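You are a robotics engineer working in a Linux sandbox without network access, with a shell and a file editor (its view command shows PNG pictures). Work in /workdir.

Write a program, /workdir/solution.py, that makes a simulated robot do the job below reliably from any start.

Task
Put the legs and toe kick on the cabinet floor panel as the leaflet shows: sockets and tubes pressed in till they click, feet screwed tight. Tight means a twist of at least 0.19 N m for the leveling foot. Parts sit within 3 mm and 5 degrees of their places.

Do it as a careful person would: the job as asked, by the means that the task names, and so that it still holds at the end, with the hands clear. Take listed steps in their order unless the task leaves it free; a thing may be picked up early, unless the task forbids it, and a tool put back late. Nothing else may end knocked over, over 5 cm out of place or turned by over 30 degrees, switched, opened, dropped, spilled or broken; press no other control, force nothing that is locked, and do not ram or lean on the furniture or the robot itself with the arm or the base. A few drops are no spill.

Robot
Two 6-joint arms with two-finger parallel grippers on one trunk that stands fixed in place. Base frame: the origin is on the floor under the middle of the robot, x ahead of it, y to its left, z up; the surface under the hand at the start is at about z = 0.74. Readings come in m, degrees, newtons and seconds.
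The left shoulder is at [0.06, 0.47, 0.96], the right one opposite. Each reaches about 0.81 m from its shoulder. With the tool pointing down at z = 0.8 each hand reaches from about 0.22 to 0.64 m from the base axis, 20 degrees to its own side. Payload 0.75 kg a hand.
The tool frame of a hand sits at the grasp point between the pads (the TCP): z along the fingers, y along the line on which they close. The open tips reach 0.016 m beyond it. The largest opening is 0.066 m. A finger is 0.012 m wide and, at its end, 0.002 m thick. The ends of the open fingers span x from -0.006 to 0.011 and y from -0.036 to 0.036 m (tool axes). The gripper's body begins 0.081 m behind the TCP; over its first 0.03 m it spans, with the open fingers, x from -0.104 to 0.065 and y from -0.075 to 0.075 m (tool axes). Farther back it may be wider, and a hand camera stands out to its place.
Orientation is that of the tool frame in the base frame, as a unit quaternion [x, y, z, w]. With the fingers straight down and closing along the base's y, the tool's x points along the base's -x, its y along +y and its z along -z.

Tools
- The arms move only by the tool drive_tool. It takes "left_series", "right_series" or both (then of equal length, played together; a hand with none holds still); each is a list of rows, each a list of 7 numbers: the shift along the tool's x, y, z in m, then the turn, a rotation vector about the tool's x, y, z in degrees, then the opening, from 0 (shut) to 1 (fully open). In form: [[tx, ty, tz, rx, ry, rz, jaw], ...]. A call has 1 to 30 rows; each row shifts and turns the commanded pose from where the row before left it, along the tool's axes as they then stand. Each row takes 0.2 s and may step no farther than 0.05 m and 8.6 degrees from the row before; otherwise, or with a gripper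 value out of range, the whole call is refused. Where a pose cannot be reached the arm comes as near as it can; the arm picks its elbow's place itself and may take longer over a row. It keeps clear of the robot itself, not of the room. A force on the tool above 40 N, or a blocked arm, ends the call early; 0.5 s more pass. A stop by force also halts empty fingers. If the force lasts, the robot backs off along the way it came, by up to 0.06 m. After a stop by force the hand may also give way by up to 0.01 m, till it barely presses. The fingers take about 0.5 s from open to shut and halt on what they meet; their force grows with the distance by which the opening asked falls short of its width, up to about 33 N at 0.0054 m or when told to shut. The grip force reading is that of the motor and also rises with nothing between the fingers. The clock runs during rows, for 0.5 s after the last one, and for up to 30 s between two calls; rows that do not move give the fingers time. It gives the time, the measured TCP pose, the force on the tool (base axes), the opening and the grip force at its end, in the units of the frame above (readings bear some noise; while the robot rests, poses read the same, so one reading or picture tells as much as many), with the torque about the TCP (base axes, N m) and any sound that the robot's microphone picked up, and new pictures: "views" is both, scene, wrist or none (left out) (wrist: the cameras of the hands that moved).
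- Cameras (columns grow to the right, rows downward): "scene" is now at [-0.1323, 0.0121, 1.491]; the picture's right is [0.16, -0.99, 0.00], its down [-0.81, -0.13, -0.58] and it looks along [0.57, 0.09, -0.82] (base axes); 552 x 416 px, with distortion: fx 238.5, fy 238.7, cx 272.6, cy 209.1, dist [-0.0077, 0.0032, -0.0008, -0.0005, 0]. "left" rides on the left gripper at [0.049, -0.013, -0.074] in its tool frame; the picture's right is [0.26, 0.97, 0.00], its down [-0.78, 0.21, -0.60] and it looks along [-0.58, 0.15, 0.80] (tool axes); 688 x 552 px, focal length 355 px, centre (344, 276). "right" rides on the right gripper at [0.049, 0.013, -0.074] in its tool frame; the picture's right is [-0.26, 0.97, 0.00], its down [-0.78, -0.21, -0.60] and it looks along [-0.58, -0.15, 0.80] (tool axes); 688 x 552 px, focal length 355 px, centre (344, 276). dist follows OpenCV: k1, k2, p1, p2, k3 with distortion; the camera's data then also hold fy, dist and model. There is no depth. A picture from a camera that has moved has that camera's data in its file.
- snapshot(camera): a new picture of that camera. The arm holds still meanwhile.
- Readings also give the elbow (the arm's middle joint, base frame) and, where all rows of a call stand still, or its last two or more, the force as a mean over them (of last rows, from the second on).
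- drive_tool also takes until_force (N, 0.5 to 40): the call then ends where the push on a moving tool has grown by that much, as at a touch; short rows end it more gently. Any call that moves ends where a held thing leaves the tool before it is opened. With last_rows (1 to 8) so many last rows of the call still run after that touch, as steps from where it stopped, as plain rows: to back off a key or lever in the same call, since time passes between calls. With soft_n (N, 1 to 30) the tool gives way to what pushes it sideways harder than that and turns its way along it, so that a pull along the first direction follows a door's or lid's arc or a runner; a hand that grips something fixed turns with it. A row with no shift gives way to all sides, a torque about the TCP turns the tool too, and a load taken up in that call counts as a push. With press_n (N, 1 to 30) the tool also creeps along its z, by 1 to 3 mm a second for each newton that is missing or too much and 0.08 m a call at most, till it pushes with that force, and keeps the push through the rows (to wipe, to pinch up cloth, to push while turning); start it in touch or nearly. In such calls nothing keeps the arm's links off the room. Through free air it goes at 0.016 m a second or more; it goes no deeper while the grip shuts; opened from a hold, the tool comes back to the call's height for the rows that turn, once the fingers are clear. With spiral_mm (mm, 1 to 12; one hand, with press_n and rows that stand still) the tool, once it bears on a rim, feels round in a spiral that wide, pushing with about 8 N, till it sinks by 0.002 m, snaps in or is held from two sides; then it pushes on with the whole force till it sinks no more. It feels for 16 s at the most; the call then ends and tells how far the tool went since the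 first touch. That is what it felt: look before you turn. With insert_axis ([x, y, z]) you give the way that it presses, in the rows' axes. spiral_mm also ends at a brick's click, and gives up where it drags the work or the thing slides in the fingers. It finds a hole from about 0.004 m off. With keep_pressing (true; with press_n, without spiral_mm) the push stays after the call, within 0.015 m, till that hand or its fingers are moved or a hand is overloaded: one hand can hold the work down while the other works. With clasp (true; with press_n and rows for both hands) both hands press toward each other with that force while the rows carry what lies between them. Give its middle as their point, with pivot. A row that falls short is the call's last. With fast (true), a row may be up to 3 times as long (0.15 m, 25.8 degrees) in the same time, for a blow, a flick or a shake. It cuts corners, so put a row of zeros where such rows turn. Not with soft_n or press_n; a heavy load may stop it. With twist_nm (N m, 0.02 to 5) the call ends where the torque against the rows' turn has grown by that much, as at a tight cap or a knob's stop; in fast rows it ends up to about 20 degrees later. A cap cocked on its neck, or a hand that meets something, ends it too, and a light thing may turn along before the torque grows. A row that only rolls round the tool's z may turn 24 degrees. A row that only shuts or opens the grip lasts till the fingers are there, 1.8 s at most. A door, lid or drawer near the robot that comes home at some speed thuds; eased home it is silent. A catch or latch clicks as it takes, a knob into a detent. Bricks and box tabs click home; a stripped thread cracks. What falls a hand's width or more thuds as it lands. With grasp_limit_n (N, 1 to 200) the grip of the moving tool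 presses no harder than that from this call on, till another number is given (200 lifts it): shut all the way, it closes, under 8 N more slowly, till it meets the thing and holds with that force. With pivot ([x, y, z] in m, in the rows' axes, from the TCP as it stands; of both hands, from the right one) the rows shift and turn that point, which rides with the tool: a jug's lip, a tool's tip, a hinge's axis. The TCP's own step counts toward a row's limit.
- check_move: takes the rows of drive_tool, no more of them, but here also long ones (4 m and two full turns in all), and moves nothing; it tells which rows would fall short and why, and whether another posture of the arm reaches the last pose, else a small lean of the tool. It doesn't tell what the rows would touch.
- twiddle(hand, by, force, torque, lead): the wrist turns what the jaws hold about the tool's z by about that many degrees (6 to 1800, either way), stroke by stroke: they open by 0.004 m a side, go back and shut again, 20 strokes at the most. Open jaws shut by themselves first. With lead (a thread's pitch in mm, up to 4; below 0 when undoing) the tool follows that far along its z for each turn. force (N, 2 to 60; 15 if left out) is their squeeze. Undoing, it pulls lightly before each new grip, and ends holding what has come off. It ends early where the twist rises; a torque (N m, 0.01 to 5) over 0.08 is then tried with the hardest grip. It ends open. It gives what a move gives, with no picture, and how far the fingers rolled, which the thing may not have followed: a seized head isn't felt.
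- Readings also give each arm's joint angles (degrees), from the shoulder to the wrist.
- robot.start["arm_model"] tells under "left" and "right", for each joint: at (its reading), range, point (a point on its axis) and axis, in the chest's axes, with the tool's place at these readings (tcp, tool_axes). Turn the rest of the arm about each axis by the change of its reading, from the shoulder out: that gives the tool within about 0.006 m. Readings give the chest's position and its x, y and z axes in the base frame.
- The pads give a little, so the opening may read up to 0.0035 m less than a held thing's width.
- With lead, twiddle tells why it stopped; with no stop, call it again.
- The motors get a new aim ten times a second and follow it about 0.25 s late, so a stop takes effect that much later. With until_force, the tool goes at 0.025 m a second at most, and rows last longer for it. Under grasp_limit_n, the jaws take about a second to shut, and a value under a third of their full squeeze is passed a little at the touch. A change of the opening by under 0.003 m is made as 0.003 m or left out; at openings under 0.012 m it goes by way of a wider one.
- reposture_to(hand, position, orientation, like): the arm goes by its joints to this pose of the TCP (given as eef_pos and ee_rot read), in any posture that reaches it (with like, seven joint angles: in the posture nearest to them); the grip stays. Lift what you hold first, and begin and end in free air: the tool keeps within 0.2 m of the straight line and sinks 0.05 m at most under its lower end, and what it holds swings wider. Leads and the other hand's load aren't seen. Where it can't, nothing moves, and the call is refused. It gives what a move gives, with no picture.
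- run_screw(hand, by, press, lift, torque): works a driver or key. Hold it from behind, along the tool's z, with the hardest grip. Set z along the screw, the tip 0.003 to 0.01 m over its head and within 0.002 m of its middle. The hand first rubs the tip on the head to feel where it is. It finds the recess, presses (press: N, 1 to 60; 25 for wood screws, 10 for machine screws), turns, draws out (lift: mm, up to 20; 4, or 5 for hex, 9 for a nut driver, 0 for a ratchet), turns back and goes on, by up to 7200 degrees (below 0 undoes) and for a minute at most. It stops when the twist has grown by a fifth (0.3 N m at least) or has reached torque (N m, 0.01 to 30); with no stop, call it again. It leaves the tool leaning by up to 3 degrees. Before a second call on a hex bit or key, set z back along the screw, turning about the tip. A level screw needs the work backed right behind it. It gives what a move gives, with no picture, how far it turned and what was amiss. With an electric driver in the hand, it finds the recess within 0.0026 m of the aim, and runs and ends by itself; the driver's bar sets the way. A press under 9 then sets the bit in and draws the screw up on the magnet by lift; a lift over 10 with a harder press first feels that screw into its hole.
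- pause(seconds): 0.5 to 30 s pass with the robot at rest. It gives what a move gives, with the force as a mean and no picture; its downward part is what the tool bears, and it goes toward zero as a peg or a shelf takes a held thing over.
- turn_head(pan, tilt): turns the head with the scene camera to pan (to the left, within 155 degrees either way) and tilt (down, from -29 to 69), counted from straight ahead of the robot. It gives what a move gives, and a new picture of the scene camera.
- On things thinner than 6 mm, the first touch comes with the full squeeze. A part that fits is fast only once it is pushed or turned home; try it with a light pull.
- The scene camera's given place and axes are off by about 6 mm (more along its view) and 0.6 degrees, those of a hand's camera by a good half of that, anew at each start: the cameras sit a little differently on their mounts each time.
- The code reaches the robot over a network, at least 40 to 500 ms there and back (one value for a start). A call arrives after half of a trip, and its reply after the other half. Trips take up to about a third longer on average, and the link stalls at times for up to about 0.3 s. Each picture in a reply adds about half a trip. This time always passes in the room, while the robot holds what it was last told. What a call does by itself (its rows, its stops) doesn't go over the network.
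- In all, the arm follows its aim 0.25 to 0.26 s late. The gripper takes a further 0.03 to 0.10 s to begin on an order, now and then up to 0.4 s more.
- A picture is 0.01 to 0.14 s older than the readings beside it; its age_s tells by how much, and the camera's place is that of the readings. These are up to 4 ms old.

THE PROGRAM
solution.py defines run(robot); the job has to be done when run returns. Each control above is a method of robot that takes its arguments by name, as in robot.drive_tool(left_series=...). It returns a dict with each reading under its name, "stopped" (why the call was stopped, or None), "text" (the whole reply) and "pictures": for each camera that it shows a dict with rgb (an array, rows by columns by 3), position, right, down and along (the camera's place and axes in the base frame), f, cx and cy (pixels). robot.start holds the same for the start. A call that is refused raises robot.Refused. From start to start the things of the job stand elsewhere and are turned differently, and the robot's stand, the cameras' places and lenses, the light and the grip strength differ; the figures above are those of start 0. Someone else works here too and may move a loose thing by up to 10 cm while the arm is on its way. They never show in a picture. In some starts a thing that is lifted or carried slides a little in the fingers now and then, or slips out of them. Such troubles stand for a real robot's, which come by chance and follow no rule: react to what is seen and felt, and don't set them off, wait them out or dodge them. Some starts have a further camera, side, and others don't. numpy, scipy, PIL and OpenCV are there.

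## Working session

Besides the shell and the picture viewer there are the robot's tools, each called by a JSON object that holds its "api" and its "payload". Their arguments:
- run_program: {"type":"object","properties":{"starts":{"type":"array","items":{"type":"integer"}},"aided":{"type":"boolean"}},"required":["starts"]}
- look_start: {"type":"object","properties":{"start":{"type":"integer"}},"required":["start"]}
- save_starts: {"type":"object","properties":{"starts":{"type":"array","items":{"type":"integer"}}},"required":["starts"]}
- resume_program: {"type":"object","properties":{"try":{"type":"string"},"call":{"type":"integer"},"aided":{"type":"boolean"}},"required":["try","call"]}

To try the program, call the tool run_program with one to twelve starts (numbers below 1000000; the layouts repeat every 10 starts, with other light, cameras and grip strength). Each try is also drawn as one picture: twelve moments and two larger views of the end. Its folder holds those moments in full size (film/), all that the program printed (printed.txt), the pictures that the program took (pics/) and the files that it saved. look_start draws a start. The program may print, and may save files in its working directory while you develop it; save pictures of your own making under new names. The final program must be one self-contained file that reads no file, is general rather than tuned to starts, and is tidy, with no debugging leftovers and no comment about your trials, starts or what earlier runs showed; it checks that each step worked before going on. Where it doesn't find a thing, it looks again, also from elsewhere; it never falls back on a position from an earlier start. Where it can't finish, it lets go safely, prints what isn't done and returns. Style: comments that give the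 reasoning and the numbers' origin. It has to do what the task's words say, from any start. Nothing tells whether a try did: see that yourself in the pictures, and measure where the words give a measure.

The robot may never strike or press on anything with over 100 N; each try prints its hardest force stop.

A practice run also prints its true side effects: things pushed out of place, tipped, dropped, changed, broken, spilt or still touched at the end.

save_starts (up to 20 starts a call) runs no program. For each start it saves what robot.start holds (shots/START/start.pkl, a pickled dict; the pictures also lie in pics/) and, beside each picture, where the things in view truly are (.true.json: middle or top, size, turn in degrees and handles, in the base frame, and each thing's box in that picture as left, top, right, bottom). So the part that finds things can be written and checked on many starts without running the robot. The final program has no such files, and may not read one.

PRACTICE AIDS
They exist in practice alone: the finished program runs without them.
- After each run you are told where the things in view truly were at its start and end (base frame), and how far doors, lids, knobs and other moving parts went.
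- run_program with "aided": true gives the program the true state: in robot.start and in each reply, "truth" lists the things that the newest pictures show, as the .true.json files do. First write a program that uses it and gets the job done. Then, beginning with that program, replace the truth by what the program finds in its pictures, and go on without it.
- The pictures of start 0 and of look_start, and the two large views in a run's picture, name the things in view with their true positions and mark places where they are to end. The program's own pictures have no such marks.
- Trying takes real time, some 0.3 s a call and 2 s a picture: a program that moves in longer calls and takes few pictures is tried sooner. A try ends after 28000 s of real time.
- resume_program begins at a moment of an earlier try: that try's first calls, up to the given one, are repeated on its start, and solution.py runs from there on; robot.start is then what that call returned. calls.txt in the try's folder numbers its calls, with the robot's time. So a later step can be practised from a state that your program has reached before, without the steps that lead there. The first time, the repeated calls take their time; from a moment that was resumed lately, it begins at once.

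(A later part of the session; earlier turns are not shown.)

View /workdir/v/a.png

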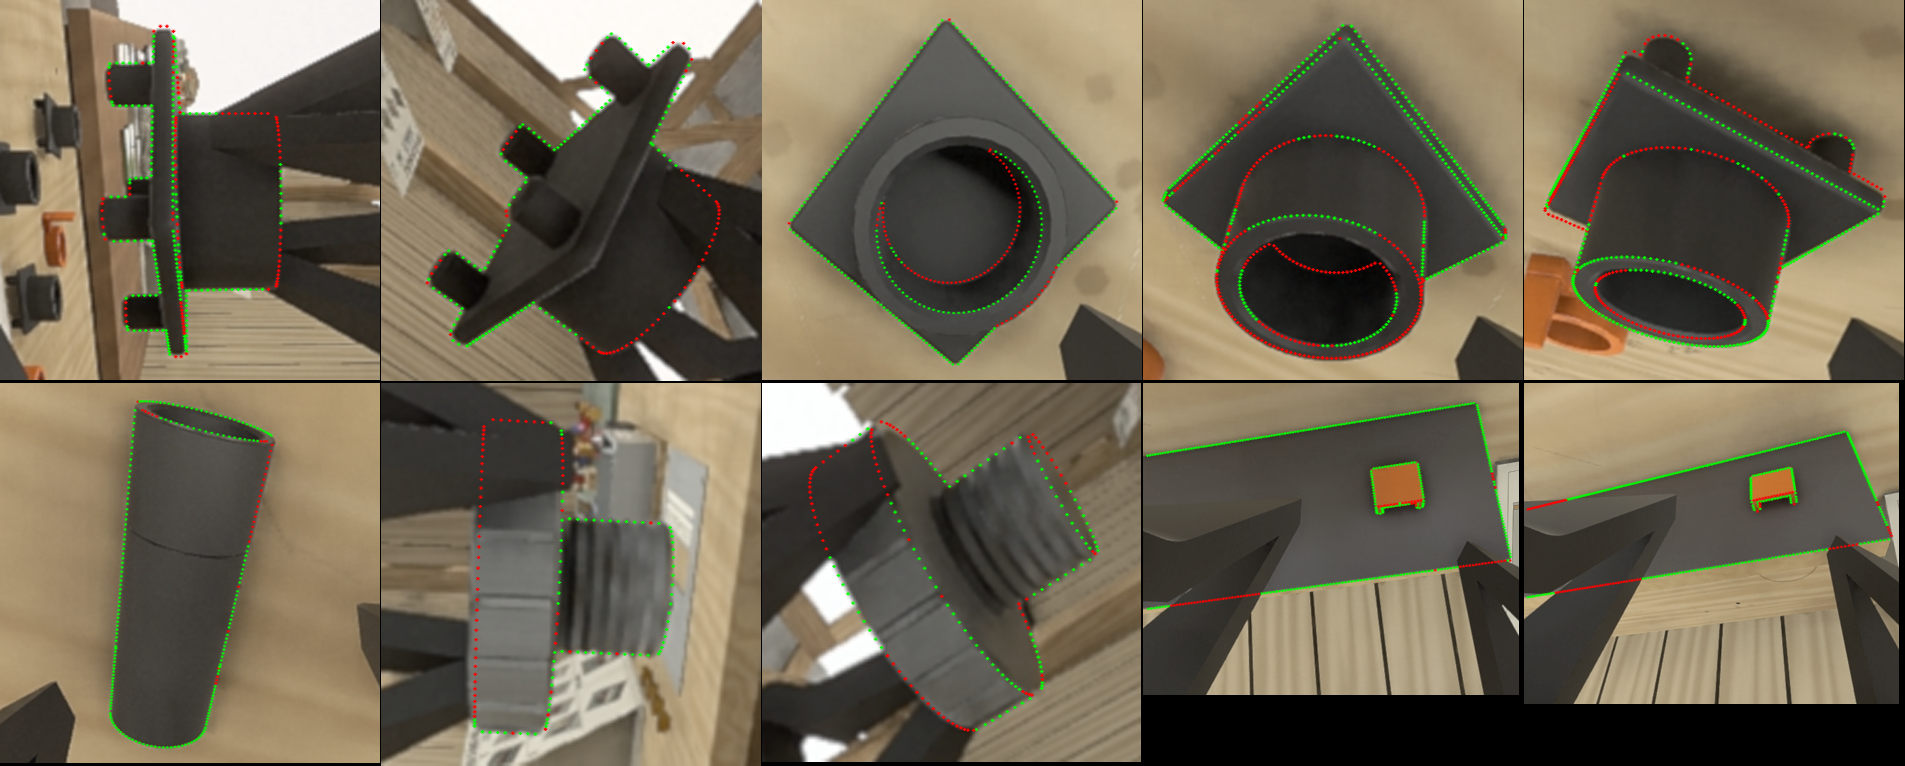

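View /workdir/v/b.png

```text
The path /workdir/v/b.png does not exist. Please provide a valid path.
```

```bash
cd /workdir && ls -la . src dev tools runs v 2>/dev/null | head -120
```

```text
.:
total 80
drwxr-xr-x 11 agent agent  4096 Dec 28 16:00 .
drwxr-xr-x 22 root  root   4096 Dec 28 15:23 ..
drwxr-xr-x  2 agent agent  4096 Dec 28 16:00 __pycache__
drwxr-xr-x  2 agent agent  4096 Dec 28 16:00 dev
drwxr-xr-x  2 agent agent  4096 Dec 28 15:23 pics
drwxr-xr-x  8 agent agent  4096 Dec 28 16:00 runs
drwxr-xr-x 22 agent agent  4096 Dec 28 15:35 shots
-rw-r--r--  1 agent agent 32431 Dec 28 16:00 solution.py
drwxr-xr-x  2 agent agent  4096 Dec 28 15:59 src
drwxr-xr-x  3 agent agent  4096 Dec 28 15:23 start0
drwxr-xr-x  2 agent agent  4096 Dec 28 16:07 tools
drwxr-xr-x  2 agent agent  4096 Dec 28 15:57 v

dev:
total 28
drwxr-xr-x  2 agent agent 4096 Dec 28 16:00 .
drwxr-xr-x 11 agent agent 4096 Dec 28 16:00 ..
-rw-r--r--  1 agent agent 2213 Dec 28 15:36 base0.py
-rw-r--r--  1 agent agent 2540 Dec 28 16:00 ex1.py
-rw-r--r--  1 agent agent 2892 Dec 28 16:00 ex_common.py
-rw-r--r--  1 agent agent 1638 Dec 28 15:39 kin0.py
-rw-r--r--  1 agent agent 1022 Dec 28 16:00 wrap.py

runs:
total 32
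drwxr-xr-x  8 agent agent 4096 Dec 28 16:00 .
drwxr-xr-x 11 agent agent 4096 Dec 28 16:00 ..
drwxr-xr-x  4 agent agent 4096 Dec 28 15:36 002_start0
drwxr-xr-x  4 agent agent 4096 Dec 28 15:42 003_start1
drwxr-xr-x  4 agent agent 4096 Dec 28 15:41 003_start5
drwxr-xr-x  4 agent agent 4096 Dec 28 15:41 003_start7
drwxr-xr-x  4 agent agent 4096 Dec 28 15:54 004_start1
drwxr-xr-x  4 agent agent 4096 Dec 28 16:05 005_start4

src:
total 44
drwxr-xr-x  2 agent agent 4096 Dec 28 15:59 .
drwxr-xr-x 11 agent agent 4096 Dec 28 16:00 ..
-rw-r--r--  1 agent agent 6936 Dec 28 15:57 10_geometry.py
-rw-r--r--  1 agent agent 5154 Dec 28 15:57 20_shapes.py
-rw-r--r--  1 agent agent  396 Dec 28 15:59 25_parts.py
-rw-r--r--  1 agent agent 9765 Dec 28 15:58 30_vision.py
-rw-r--r--  1 agent agent 3726 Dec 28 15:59 40_arm.py

tools:
total 72
drwxr-xr-x  2 agent agent 4096 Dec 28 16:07 .
drwxr-xr-x 11 agent agent 4096 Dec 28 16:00 ..
-rw-r--r--  1 agent agent  685 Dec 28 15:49 calib1.py
-rw-r--r--  1 agent agent 1247 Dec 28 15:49 calib2.py
-rw-r--r--  1 agent agent 2889 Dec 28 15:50 calib3.py
-rw-r--r--  1 agent agent 2000 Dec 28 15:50 calib4.py
-rw-r--r--  1 agent agent 1736 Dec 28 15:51 calib5.py
-rwxr-xr-x  1 agent agent  126 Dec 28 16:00 ex.sh
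-rw-r--r--  1 agent agent  852 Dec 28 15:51 fric.py
-rw-r--r--  1 agent agent 3269 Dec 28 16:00 lib.py
-rw-r--r--  1 agent agent  787 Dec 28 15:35 mont.py
-rw-r--r--  1 agent agent  958 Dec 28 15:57 t1.py
-rw-r--r--  1 agent agent  695 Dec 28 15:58 t2.py
-rw-r--r--  1 agent agent  650 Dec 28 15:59 t3.py
-rw-r--r--  1 agent agent  449 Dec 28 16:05 t4.py
-rw-r--r--  1 agent agent 1335 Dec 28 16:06 t5.py
-rw-r--r--  1 agent agent 1697 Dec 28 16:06 t6.py
-rw-r--r--  1 agent agent  991 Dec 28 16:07 t7.py

v:
total 11564
drwxr-xr-x  2 agent agent    4096 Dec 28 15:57 .
drwxr-xr-x 11 agent agent    4096 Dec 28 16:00 ..
-rw-r--r--  1 agent agent 1593167 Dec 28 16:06 a.png
-rw-r--r--  1 agent agent  529011 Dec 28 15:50 calib.pkl
-rw-r--r--  1 agent agent 9704488 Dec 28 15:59 calib2.pkl
```

```bash
cd /workdir && cat src/10_geometry.py src/20_shapes.py src/25_parts.py
```

```text
import itertools
from dataclasses import dataclass, field, replace

import cv2
import numpy as np
from scipy import ndimage
from scipy.optimize import least_squares
from scipy.spatial.transform import Rotation

MM = 0.001
UP = np.array([0.0, 0.0, 1.0])
TABLE_Z = 0.74


# ---------------------------------------------------------------------------
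# Poses: 4 x 4 matrices, or stacks of them. Lengths in m, angles in degrees.
# ---------------------------------------------------------------------------

def shift(x=0.0, y=0.0, z=0.0):
    x, y, z = np.broadcast_arrays(x, y, z)
    T = np.tile(np.eye(4), x.shape + (1, 1))
    T[..., 0, 3], T[..., 1, 3], T[..., 2, 3] = x, y, z
    return T


def turn(axis, degrees):
    a = np.radians(degrees)
    i, j = {"x": (1, 2), "y": (2, 0), "z": (0, 1)}[axis]
    T = np.tile(np.eye(4), np.shape(a) + (1, 1))
    T[..., i, i] = T[..., j, j] = np.cos(a)
    T[..., j, i], T[..., i, j] = np.sin(a), -np.sin(a)
    return T


def from_step(step):
    """The pose of a step: a shift and a rotation vector, as in a row."""
    step = np.asarray(step, float)
    T = shift(step[..., 0], step[..., 1], step[..., 2])
    T[..., :3, :3] = Rotation.from_rotvec(step[..., 3:], degrees=True).as_matrix()
    return T


def to_step(T):
    return np.concatenate([T[..., :3, 3], Rotation.from_matrix(T[..., :3, :3]).as_rotvec(degrees=True)], -1)


def inv(T):
    return np.linalg.inv(T)


def apply(T, points):
    return points @ np.swapaxes(T[..., :3, :3], -1, -2) + T[..., None, :3, 3]


def norm(v):
    return np.linalg.norm(v, axis=-1)


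def unit(v):
    return v / np.maximum(norm(v), 1e-12)[..., None]


def angle(a, b):
    return np.degrees(np.arccos(np.clip(np.sum(unit(a) * unit(b), -1), -1, 1)))


def heading(v):
    return np.degrees(np.arctan2(v[..., 1], v[..., 0]))


def wrap(degrees, period=360):
    return (degrees + period / 2) % period - period / 2


def at(T):
    """A frame with the origin of T and the base's axes."""
    return shift(T[..., 0, 3], T[..., 1, 3], T[..., 2, 3])


def grid(*axes):
    return np.stack(np.meshgrid(*axes, indexing="ij"), -1).reshape(-1, len(axes))


def span(half, step):
    n = int(round(half / step))
    return np.arange(-n, n + 1) * step


# ---------------------------------------------------------------------------
# The arms
# ---------------------------------------------------------------------------

# Link lengths, as robot.start["arm_model"] gives them.
UPPER_ARM = (0.06, 0.0, 0.30)
FOREARM = 0.30
HAND = 0.1997
DOWN = turn("y", 180)


class Kinematics:
    """One arm's joints, and where its tool and camera truly are.

    The readings are off by the joints' zero errors, the links' sag, the base's
    seat and the camera's mount. `errors` holds these 21 numbers; they are
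    fitted to pictures of the panel at each start."""

    # Their usual sizes: zeros (degrees), sag of joints 2 to 5 (degrees at full
    # lever), base shift (m) and tilt, camera shift (m) and turn.
    SPREAD = np.array([0.7, 0.5, 0.5, 3, 3, 3, 0.2, 0.2, 0.2, 0.2, 0.005, 0.005, 0.001, 0.3, 0.3,
                       0.003, 0.003, 0.004, 0.25, 0.25, 0.25])

    def __init__(self, side, start):
        self.side = side
        model = start["arm_model"][side]
        self.shoulder = np.add(start["chest position"], model["point"][1])
        # The left arm counts its three roll joints the other way round.
        sign = 1 if side == "right" else -1
        self.signs = np.array([sign, 1, 1, sign, 1, sign])
        self.limits = np.delete(np.array(model["range"]), 2, 0)
        self.errors = np.zeros(21)
        self.mount = inv(self.read_pose(start)) @ camera_pose(start["pictures"][side])

    def read_joints(self, reply):
        return np.delete(reply[self.side + "_joint angles"], 2) * self.signs

    def read_pose(self, reply):
        T = shift(*reply[self.side + "_eef_pos"])
        T[:3, :3] = Rotation.from_quat(reply[self.side + "_ee_rot"]).as_matrix()
        return T

    def links(self, q):
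        """The frames of elbow, wrist and tool of a faultless arm."""
        upper = shift(*self.shoulder) @ turn("z", q[..., 0]) @ turn("y", q[..., 1])
        elbow = upper @ shift(*UPPER_ARM) @ turn("y", q[..., 2])
        wrist = elbow @ shift(z=FOREARM) @ turn("z", q[..., 3])
        return elbow, wrist, wrist @ turn("y", q[..., 4]) @ turn("z", q[..., 5]) @ shift(z=HAND)

    def _joint_errors(self, q):
        elbow, wrist, tool = self.links(q)
        weight = np.cross(tool[..., :3, 2], -UP)
        fore = np.sin(np.radians(q[..., 1] + q[..., 2]))
        levers = [np.sin(np.radians(q[..., 1])) + fore, fore,
                  np.sum(weight * wrist[..., :3, 2], -1), np.sum(weight * wrist[..., :3, 1], -1)]
        errors = np.zeros_like(q) + self.errors[:6]
        errors[..., 1:5] += np.stack(levers, -1) * self.errors[6:10]
        return errors

    def _seat(self):
        return shift(*self.shoulder) @ from_step([*self.errors[10:15], 0]) @ shift(*-self.shoulder)

    def tool(self, q):
        """The true pose of the tool at these readings of the joints."""
        return self._seat() @ self.links(q + self._joint_errors(q))[2]

    def tool_at(self, reply):
        """The joints are read to 0.1 degrees; the TCP's reading is finer."""
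        q = self.read_joints(reply)
        return shift(*(self.read_pose(reply) - self.links(q)[2])[:3, 3]) @ self.tool(q)

    def camera(self):
        return from_step(self.errors[15:]) @ self.mount

    def solve(self, T):
        """Joint angles of a faultless arm, elbow up; NaN out of reach."""
        w = T[..., :3, 3] - HAND * T[..., :3, 2] - self.shoulder
        upper, crook = np.hypot(UPPER_ARM[0], UPPER_ARM[2]), np.arctan2(UPPER_ARM[0], UPPER_ARM[2])
        c = (norm(w) ** 2 - upper ** 2 - FOREARM ** 2) / (2 * upper * FOREARM)
        bend = np.arccos(np.where(np.abs(c) < 1, c, np.nan))
        lean = np.arctan2(norm(w[..., :2]), w[..., 2]) - np.arctan2(FOREARM * np.sin(bend), upper + FOREARM * c)
        q1, q2, q3 = heading(w), np.degrees(lean - crook), np.degrees(bend + crook)
        M = turn("y", -q2 - q3) @ turn("z", -q1) @ T
        return np.stack([q1, q2, q3, heading(M[..., :2, 2]), angle(M[..., :3, 2], UP),
                         180 - heading(M[..., 2, :2]) % 360], -1)

    def joints(self, T):
        """The readings of the joints at which the tool truly has the pose T."""
        q = self.solve(inv(self._seat()) @ T)
        return q - self._joint_errors(q - self.errors[:6])

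    def slack(self, q):
        """Degrees left to the nearest limit, stretched elbow or straight wrist."""
        low, high = self.limits.T.copy()
        low[2], low[4] = 22, 12
        return np.nan_to_num(np.minimum(q - low, high - q).min(-1), nan=-90)


def camera_pose(picture):
    T = shift(*picture["position"])
    T[:3, :3] = Rotation.from_matrix(np.stack([picture[k] for k in ("right", "down", "along")], 1)).as_matrix()
    return T


# ---------------------------------------------------------------------------
# Shapes: every thing is a few blocks and rings along its own z
# ---------------------------------------------------------------------------

# Colours of faces that look up, in middling light.
WOOD, WHITE, BLUE = (200, 165, 118), (222, 218, 215), (72, 110, 180)
BLACK, HOLE, SLATE = (62, 60, 61), (80, 70, 60), (95, 90, 96)
ORANGE, GREY, RUBBER = (235, 120, 45), (170, 168, 172), (70, 68, 68)


class Block:
    def __init__(self, x, y, z, colour, sides=None):
        """Extents in mm. `sides` are the colours of the x and y faces."""
        self.low, self.high = np.array([x, y, z], float).T * MM
        self.colours = np.array([*(sides or (colour, colour)), colour], float)

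    def hit(self, eye, rays):
        """Where rays enter: distance (inf for a miss), normal and colour."""
        rays = np.where(np.abs(rays) < 1e-9, 1e-9, rays)
        a, b = (self.low - eye) / rays, (self.high - eye) / rays
        near, far = np.minimum(a, b), np.maximum(a, b).min(1)
        face, t = near.argmax(1), near.max(1)
        return np.where((t < far) & (t > 0), t, np.inf), -np.eye(3)[face] * np.sign(rays), self.colours[face]

    def edges(self, eye, step):
        """Points on the edges, and the edges' directions there."""
        for axis in range(3):
            n = int((self.high - self.low)[axis] / step)
            values = [[low, high] for low, high in zip(self.low, self.high)]
            values[axis] = np.linspace(self.low[axis], self.high[axis], n + 2)[1:-1]
            points = grid(*values)
            yield points, np.tile(np.eye(3)[axis], (len(points), 1))

    def distance(self, points):
        return outside(np.maximum(self.low - points, points - self.high))


class Ring:
    def __init__(self, diameter, z, colour, bore=0.0, centre=(0, 0)):
        """Sizes in mm; with no bore it is a cylinder."""
        self.radius, self.bore = diameter * MM / 2, bore * MM / 2
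        self.centre = np.array([*centre, 0.0]) * MM
        self.low = self.centre + [-self.radius, -self.radius, z[0] * MM]
        self.high = self.centre + [self.radius, self.radius, z[1] * MM]
        self.colour = np.array(colour, float)

    def hit(self, eye, rays):
        eye = eye - self.centre
        a, b = np.sum(rays[:, :2] ** 2, 1) + 1e-12, rays[:, :2] @ eye[:2]

        def crossings(radius):
            d = b * b - a * (eye[:2] @ eye[:2] - radius ** 2)
            half = np.where(d > 0, np.sqrt(np.abs(d)), -np.inf)
            return (-b - half) / a, (-b + half) / a

        rise = np.where(np.abs(rays[:, 2]) < 1e-9, 1e-9, rays[:, 2])
        ends = np.sort([(self.low[2] - eye[2]) / rise, (self.high[2] - eye[2]) / rise], 0)
        enter, leave = crossings(self.radius)
        t, wall = np.maximum(enter, ends[0]), (enter > ends[0]) * 1.0
        if self.bore:
            into, out = crossings(self.bore)
            hollow = (into < t) & (t < out)
            t, wall = np.where(hollow, out, t), np.where(hollow, -1.0, wall)
        met = (t < np.minimum(leave, ends[1])) & (t > 0)
        normal = unit((eye + np.where(met, t, 0)[:, None] * rays) * [1, 1, 0]) * wall[:, None]
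        normal[:, 2] = (wall == 0) * -np.sign(rise)
        return np.where(met, t, np.inf), normal, np.tile(self.colour, (len(t), 1))

    def edges(self, eye, step):
        for radius in filter(None, (self.radius, self.bore)):
            a = np.linspace(0, 2 * np.pi, max(8, int(2 * np.pi * radius / step)), endpoint=False)
            out = np.stack([np.cos(a), np.sin(a), 0 * a], 1)
            for z in (self.low[2], self.high[2]):
                yield self.centre + radius * out + z * UP, np.cross(UP, out)
        eye = eye - self.centre
        if norm(eye[:2]) > self.radius:
            z = np.linspace(self.low[2], self.high[2], int((self.high - self.low)[2] / step) + 2)[1:-1]
            for side in (-1, 1):
                a = np.arctan2(eye[1], eye[0]) + side * np.arccos(self.radius / norm(eye[:2]))
                foot = self.centre + self.radius * np.array([np.cos(a), np.sin(a), 0])
                yield foot + z[:, None] * UP, np.tile(UP, (len(z), 1))

    def distance(self, points):
        r, z = norm(points[..., :2] - self.centre[:2]), points[..., 2]
        return outside(np.stack([r - self.radius, np.maximum(self.low[2] - z, z - self.high[2])], -1))


def outside(excess):
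    """Signed distance to a shape, from the excess over its bounds along each axis."""
    return norm(np.maximum(excess, 0)) + np.minimum(excess.max(-1), 0)


@dataclass(eq=False)
class Kind:
    name: str
    solids: list
    symmetry: int = 360     # degrees about z after which it looks the same; 0 if round

    def __post_init__(self):
        low, high = np.min([s.low for s in self.solids], 0), np.max([s.high for s in self.solids], 0)
        self.middle, self.radius = (low + high) / 2, norm(high - low) / 2


@dataclass(eq=False)
class Thing:
    kind: Kind
    pose: np.ndarray

    @property
    def middle(self):
        return apply(self.pose, self.kind.middle[None])[0]

    def moved(self, T):
        return replace(self, pose=T @ self.pose)


LEGS = [(-66, -135), (-66, 135), (82, -135), (82, 135)]
PEGS = grid([-19, 19], [-19, 19])
PANEL = Kind("panel", [Block((-130, 130), (-190, 190), (-18, 0), WHITE, sides=((150, 125, 90), (150, 125, 90))),
                       Block((-85, -61), (-50, 50), (0, 0.02), BLUE)]
             + [Ring(9.5, (0, 0.02), HOLE, centre=peg + leg) for leg in LEGS for peg in PEGS])
PANEL_Z = TABLE_Z + 0.018
```

```bash
cd /workdir && cat src/30_vision.py src/40_arm.py
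```

```text
# ---------------------------------------------------------------------------
# Seeing: shapes are fitted to the edges in a picture
# ---------------------------------------------------------------------------

GAMMA = 2.2


class View:
    """A picture with the pose of its camera. `hidden` marks the fingers."""

    def __init__(self, picture, pose, hidden=None):
        # Lenses blur the light, not the coded values: edges lie true in the former.
        self.light = cv2.GaussianBlur((picture["rgb"].astype(np.float32) / 255) ** GAMMA, (0, 0), 0.6)
        self.rgb = 255 * self.light ** (1 / GAMMA)
        self.pose = pose
        self.focal = np.array([picture["f"], picture.get("fy", picture["f"])])
        self.centre = np.array([picture["cx"], picture["cy"]]) - 0.5
        self.lens = picture.get("dist")
        self.hidden = np.zeros(self.rgb.shape[:2], bool) if hidden is None else hidden

    @property
    def eye(self):
        return self.pose[:3, 3]

    def project(self, points):
        """Pixels of points; those behind or far beside the camera land outside."""
        local = (points - self.eye) @ self.pose[:3, :3]
        xy = local[..., :2] / np.maximum(local[..., 2:], 1e-4)
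        if self.lens is not None:
            k1, k2, p1, p2, k3 = self.lens
            x, y = np.clip(xy[..., 0], -2, 2), np.clip(xy[..., 1], -2, 2)
            r = x * x + y * y
            xy = xy * (1 + r * (k1 + r * (k2 + r * k3)))[..., None] + np.stack(
                [2 * p1 * x * y + p2 * (r + 2 * x * x), p1 * (r + 2 * y * y) + 2 * p2 * x * y], -1)
        return xy * self.focal + self.centre

    def shows(self, pixels, border=4):
        height, width = self.hidden.shape
        inside = np.all((pixels > border) & (pixels < [width - 1 - border, height - 1 - border]), -1)
        return inside & ~lookup(self.hidden, pixels)


def lookup(image, pixels):
    u = np.clip(pixels[..., 0] + 0.5, 0, image.shape[1] - 1).astype(int)
    v = np.clip(pixels[..., 1] + 0.5, 0, image.shape[0] - 1).astype(int)
    return image[v, u]


def cast(eye, rays, things):
    """What unit rays meet first: distance, colour and index of the thing (-1: the table)."""
    depth = np.full(len(rays), np.inf)
    colour, owner = np.tile(np.array(WOOD, float), (len(rays), 1)), np.full(len(rays), -1)
    for index, thing in enumerate(things):
        near = np.nonzero(norm(np.cross(rays, thing.middle - eye)) < thing.kind.radius)[0]
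        if not len(near):
            continue
        R = thing.pose[:3, :3]
        local_eye, local_rays = (eye - thing.pose[:3, 3]) @ R, rays[near] @ R
        for solid in thing.kind.solids:
            t, normal, paint = solid.hit(local_eye, local_rays)
            first = t < depth[near]
            # The light comes from above: walls are about 0.6 times as bright as tops.
            shade = 0.6 + 0.4 * np.maximum(normal[first] @ R[2], -0.3)
            depth[near[first]], colour[near[first]], owner[near[first]] = t[first], paint[first] * shade[:, None], index
    return depth, colour, owner


@dataclass
class Edges:
    """Points on the edges that a view should show."""
    points: np.ndarray
    normals: np.ndarray     # across the edge, in the picture
    change: np.ndarray      # of the colour along the normal


def expected_edges(view, things, others=(), spacing=3.0):
    """The visible edges of `things`, about `spacing` pixels apart."""
    pieces = []
    for thing in things:
        eye = apply(inv(thing.pose), view.eye[None])[0]
        step = spacing * norm(thing.middle - view.eye) / view.focal[0]
        pieces += [(apply(thing.pose, points), along @ thing.pose[:3, :3].T)
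                   for solid in thing.kind.solids for points, along in solid.edges(eye, step)]
    points, along = map(np.concatenate, zip(*pieces))
    keep = view.shows(view.project(points))
    points, along = points[keep], along[keep]
    rays, reach = unit(points - view.eye), norm(points - view.eye)
    across = unit(np.cross(rays, along)) * 0.8 / view.focal[0]
    depth, colour, _ = cast(view.eye, unit(np.concatenate([rays, rays + across, rays - across])), [*things, *others])
    depth, colour = depth.reshape(3, -1), colour.reshape(3, -1, 3)
    pixels = view.project(points)
    tangents = unit(view.project(points + 1e-4 * along) - pixels)
    normals = tangents[:, ::-1] * [1, -1]
    normals *= np.sign(np.sum(normals * (view.project(points + across * reach[:, None]) - pixels), 1))[:, None]
    change = colour[1] - colour[2]
    keep = (depth[0] > reach - 0.0004) & (norm(change) > 20) & (norm(np.cross(rays, along)) > 0.25)
    # A block's hidden and seen edges may coincide in the picture: keep one of them.
    keep[keep] &= np.isin(np.arange(keep.sum()), np.unique(np.round(pixels[keep]), axis=0, return_index=True)[1])
    return Edges(points[keep], normals[keep], change[keep])


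def find_edges(view, edges, scale):
    """For each point, how far along its normal the picture has such an edge (NaN: none)."""
    if not len(edges.points):
        return np.zeros(0)
    offsets = span(2 * scale + 2, 0.5)
    pixels = view.project(edges.points)[:, None] + offsets[:, None] * edges.normals[:, None]
    sideways = edges.normals[:, None, ::-1] * [1, -1]
    light = sum(cv2.remap(view.light, (pixels + k * sideways).astype(np.float32), None, cv2.INTER_LINEAR,
                          borderMode=cv2.BORDER_REPLICATE) for k in (-1.2, 0, 1.2)) / 3

    def rise(profile):
        """Over 2 pixels, as a share of the expected change."""
        level = np.einsum("nsc,nc->ns", profile, edges.change) / norm(edges.change)[:, None] ** 2
        return level[:, 4:] - level[:, :-4]

    steep, strength, offsets = rise(light), rise(255 * light ** (1 / GAMMA))[:, 1:-1], offsets[3:-3]
    left, mid, right = steep[:, :-2], steep[:, 1:-1], steep[:, 2:]
    peak = (mid > left) & (mid >= right) & (strength > 0.1) & ~lookup(view.hidden, pixels[:, 3:-3])
    merit = peak * np.minimum(strength, 0.6) * np.exp(-0.5 * (offsets / scale) ** 2)
    best = np.arange(len(merit)), merit.argmax(1)
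    fine = 0.25 * (left[best] - right[best]) / np.minimum(left[best] - 2 * mid[best] + right[best], -1e-12)
    return np.where(merit[best] > 0, offsets[best[1]] + fine, np.nan)


@dataclass
class Fit:
    move: np.ndarray        # takes the things to where they are seen
    found: int              # edge points that the pictures confirm
    sought: int
    spread: np.ndarray      # standard errors, along and about the frame's axes

    @property
    def share(self):
        return self.found / max(self.sought, 1)

    @property
    def merit(self):
        return self.found - 0.7 * (self.sought - self.found)


def fit(views, things, others, frame, sigma, scales=(4, 2, 1.2), start=np.eye(4)):
    """Move `things` as one body so that their edges meet those in the views.

    `sigma` tells how far they may be off along and about the axes of `frame`;
    `scales` are the search widths of the rounds, in pixels."""
    sigma = np.asarray(sigma, float)
    step = to_step(inv(frame) @ start @ frame)
    for scale in scales:
        here = frame @ from_step(step)
        moved = [thing.moved(here @ inv(frame)) for thing in things]
        slopes, gaps = [], []
        for view in views:
            edges = expected_edges(view, moved, others)
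            pixels = view.project(edges.points)
            pull = np.stack([np.sum((view.project(edges.points + 1e-5 * axis) - pixels) * edges.normals, 1)
                             for axis in frame[:3, :3].T], 1) / 1e-5
            lever = (edges.points - here[:3, 3]) @ frame[:3, :3]
            slopes.append(np.hstack([pull, np.radians(np.cross(lever, pull))]))
            gaps.append(find_edges(view, edges, scale))
        gap = np.concatenate(gaps)
        seen = ~np.isnan(gap)
        J, gap = np.concatenate(slopes)[seen] * sigma, gap[seen]
        change = np.zeros(6)
        for width in np.array([2, 1, 0.6, 0.4, 0.4]) * scale:
            # Neighbouring points err together, so each counts as good to a pixel only.
            weight = (1 + ((gap - J @ change) / width) ** 2) ** -2 / max(1, scale / 2) ** 2
            information = J.T @ (J * weight[:, None]) + np.eye(6)
            change = np.linalg.solve(information, J.T @ (gap * weight) - step / sigma)
        step = step + change * sigma
    return Fit(frame @ from_step(step) @ inv(frame), int(np.sum(np.abs(gap - J @ change) < 0.8)), len(seen),
               np.sqrt(np.diag(inv(information))) * sigma)


def best_moves(view, things, others, moves, blur, count):
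    """Those of many small moves that lay the things' edges best on the picture's."""
    edges = expected_edges(view, things, others, spacing=6.0)
    if not len(edges.points):
        return moves[:1]
    smooth = cv2.GaussianBlur(view.rgb, (0, 0), blur)
    pixels = view.project(apply(moves, edges.points))
    step = blur * edges.normals
    rise = np.sum((lookup(smooth, pixels + step) - lookup(smooth, pixels - step)) * unit(edges.change), -1)
    merit = np.sum(np.clip(rise / norm(edges.change), -0.4, 0.4) * view.shows(pixels), 1)
    chosen = []
    for index in np.argsort(-merit)[:300]:
        if all(norm(pixels[index] - pixels[other]).mean() > 2 * blur for other in chosen):
            chosen.append(index)
        if len(chosen) == count:
            break
    return moves[chosen]


def search(views, things, others, frame, sigma, steps, blur=3.0, count=3):
    """Like fit, from the best of many steps of `frame` in the first view."""
    moves = best_moves(views[0], things, others, frame @ from_step(steps) @ inv(frame), blur, count)
    return max((fit(views, things, others, frame, sigma, (2 * blur, blur, 2, 1.2), move) for move in moves),
               key=lambda result: result.merit)


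# ---------------------------------------------------------------------------
# Moving an arm
# ---------------------------------------------------------------------------

OPEN = 0.066


class Link:
    """The robot, with its newest readings."""

    def __init__(self, robot):
        self.robot = robot
        self.readings = dict(robot.start)

    def call(self, control, **arguments):
        reply = getattr(self.robot, control)(**arguments)
        self.readings.update(reply)
        return reply


class Arm(Kinematics):
    def __init__(self, side, link):
        super().__init__(side, link.readings)
        self.link = link
        self.aim = self.read_pose(link.readings)    # the commanded pose, as the robot reckons it
        self.opening = OPEN
        self.load = None                            # the held thing, posed in the tool's frame

    @property
    def q(self):
        return self.read_joints(self.link.readings)

    @property
    def here(self):
        return self.tool_at(self.link.readings)

    @property
    def gap(self):
        return self.link.readings[self.side + "_finger_gap"]

    def drive(self, aims, rest=1, **options):
        """Play a series of commanded poses; it ends at the first stop."""
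        aims = np.concatenate([[self.aim], aims, [aims[-1] if len(aims) else self.aim] * rest or np.zeros((0, 4, 4))])
        rows = [[*map(float, step), self.opening / OPEN] for step in np.round(to_step(inv(aims[:-1]) @ aims[1:]), 7)]
        for first in range(0, len(rows), 30):
            part = rows[first:first + 30]
            reply = self.link.call("drive_tool", **{self.side + "_series": part}, **options)
            self.aim = aims[first + len(part)]
            if reply["stopped"] or "press_n" in options:
                self.aim = self.read_pose(reply)
                break
        return reply

    def follow(self, waypoints, pace=1.0, **options):
        """Go by straight lines in the joints' space."""
        aims, q0 = [], self.solve(self.aim)
        if np.isnan(q0).any():
            q0 = self.q
        for q1 in waypoints:
            rough = self.links(np.linspace(q0, q1, 21))[2]
            steps = to_step(inv(rough[:-1]) @ rough[1:])
            # A row may be 0.05 m and 8.6 degrees long.
            rows = 20 * max(norm(steps[:, :3]).max() / 0.04, norm(steps[:, 3:]).max() / 7.5) / pace
            aims += list(self.links(np.linspace(q0, q1, int(rows) + 2)[1:])[2])
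            q0 = q1
        return self.drive(np.array(aims), **options)

    def grip(self, opening, rest=3, **options):
        self.opening = opening
        return self.drive(np.zeros((0, 4, 4)), rest=rest, **options)

    def look(self):
        picture = self.link.call("snapshot", camera=self.side)["pictures"][self.side]
        return View(picture, self.here @ self.camera())

    def calibrate(self, sightings):
        """Fit the errors to pairs of a reply and the camera's true pose."""
        q = np.array([self.read_joints(reply) for reply, _ in sightings])
        fine = at(np.array([self.read_pose(reply) for reply, _ in sightings])) @ inv(at(self.links(q)[2]))
        truth = inv(np.array([pose for _, pose in sightings]))

        def residuals(x):
            self.errors = x * self.SPREAD
            misses = to_step(truth @ fine @ self.tool(q) @ self.camera()) / SIGHTING_SPREAD
            return np.concatenate([misses.ravel() / np.sqrt(1 + (misses.ravel() / 4) ** 2) ** 0.5, x])

        x = least_squares(residuals, self.errors / self.SPREAD, method="lm").x
        return np.abs(residuals(x)[:-21]).reshape(-1, 6).max(1)


# How well one picture of the panel fixes the camera (m, degrees).
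SIGHTING_SPREAD = np.array([0.0004] * 3 + [0.07] * 3)
```

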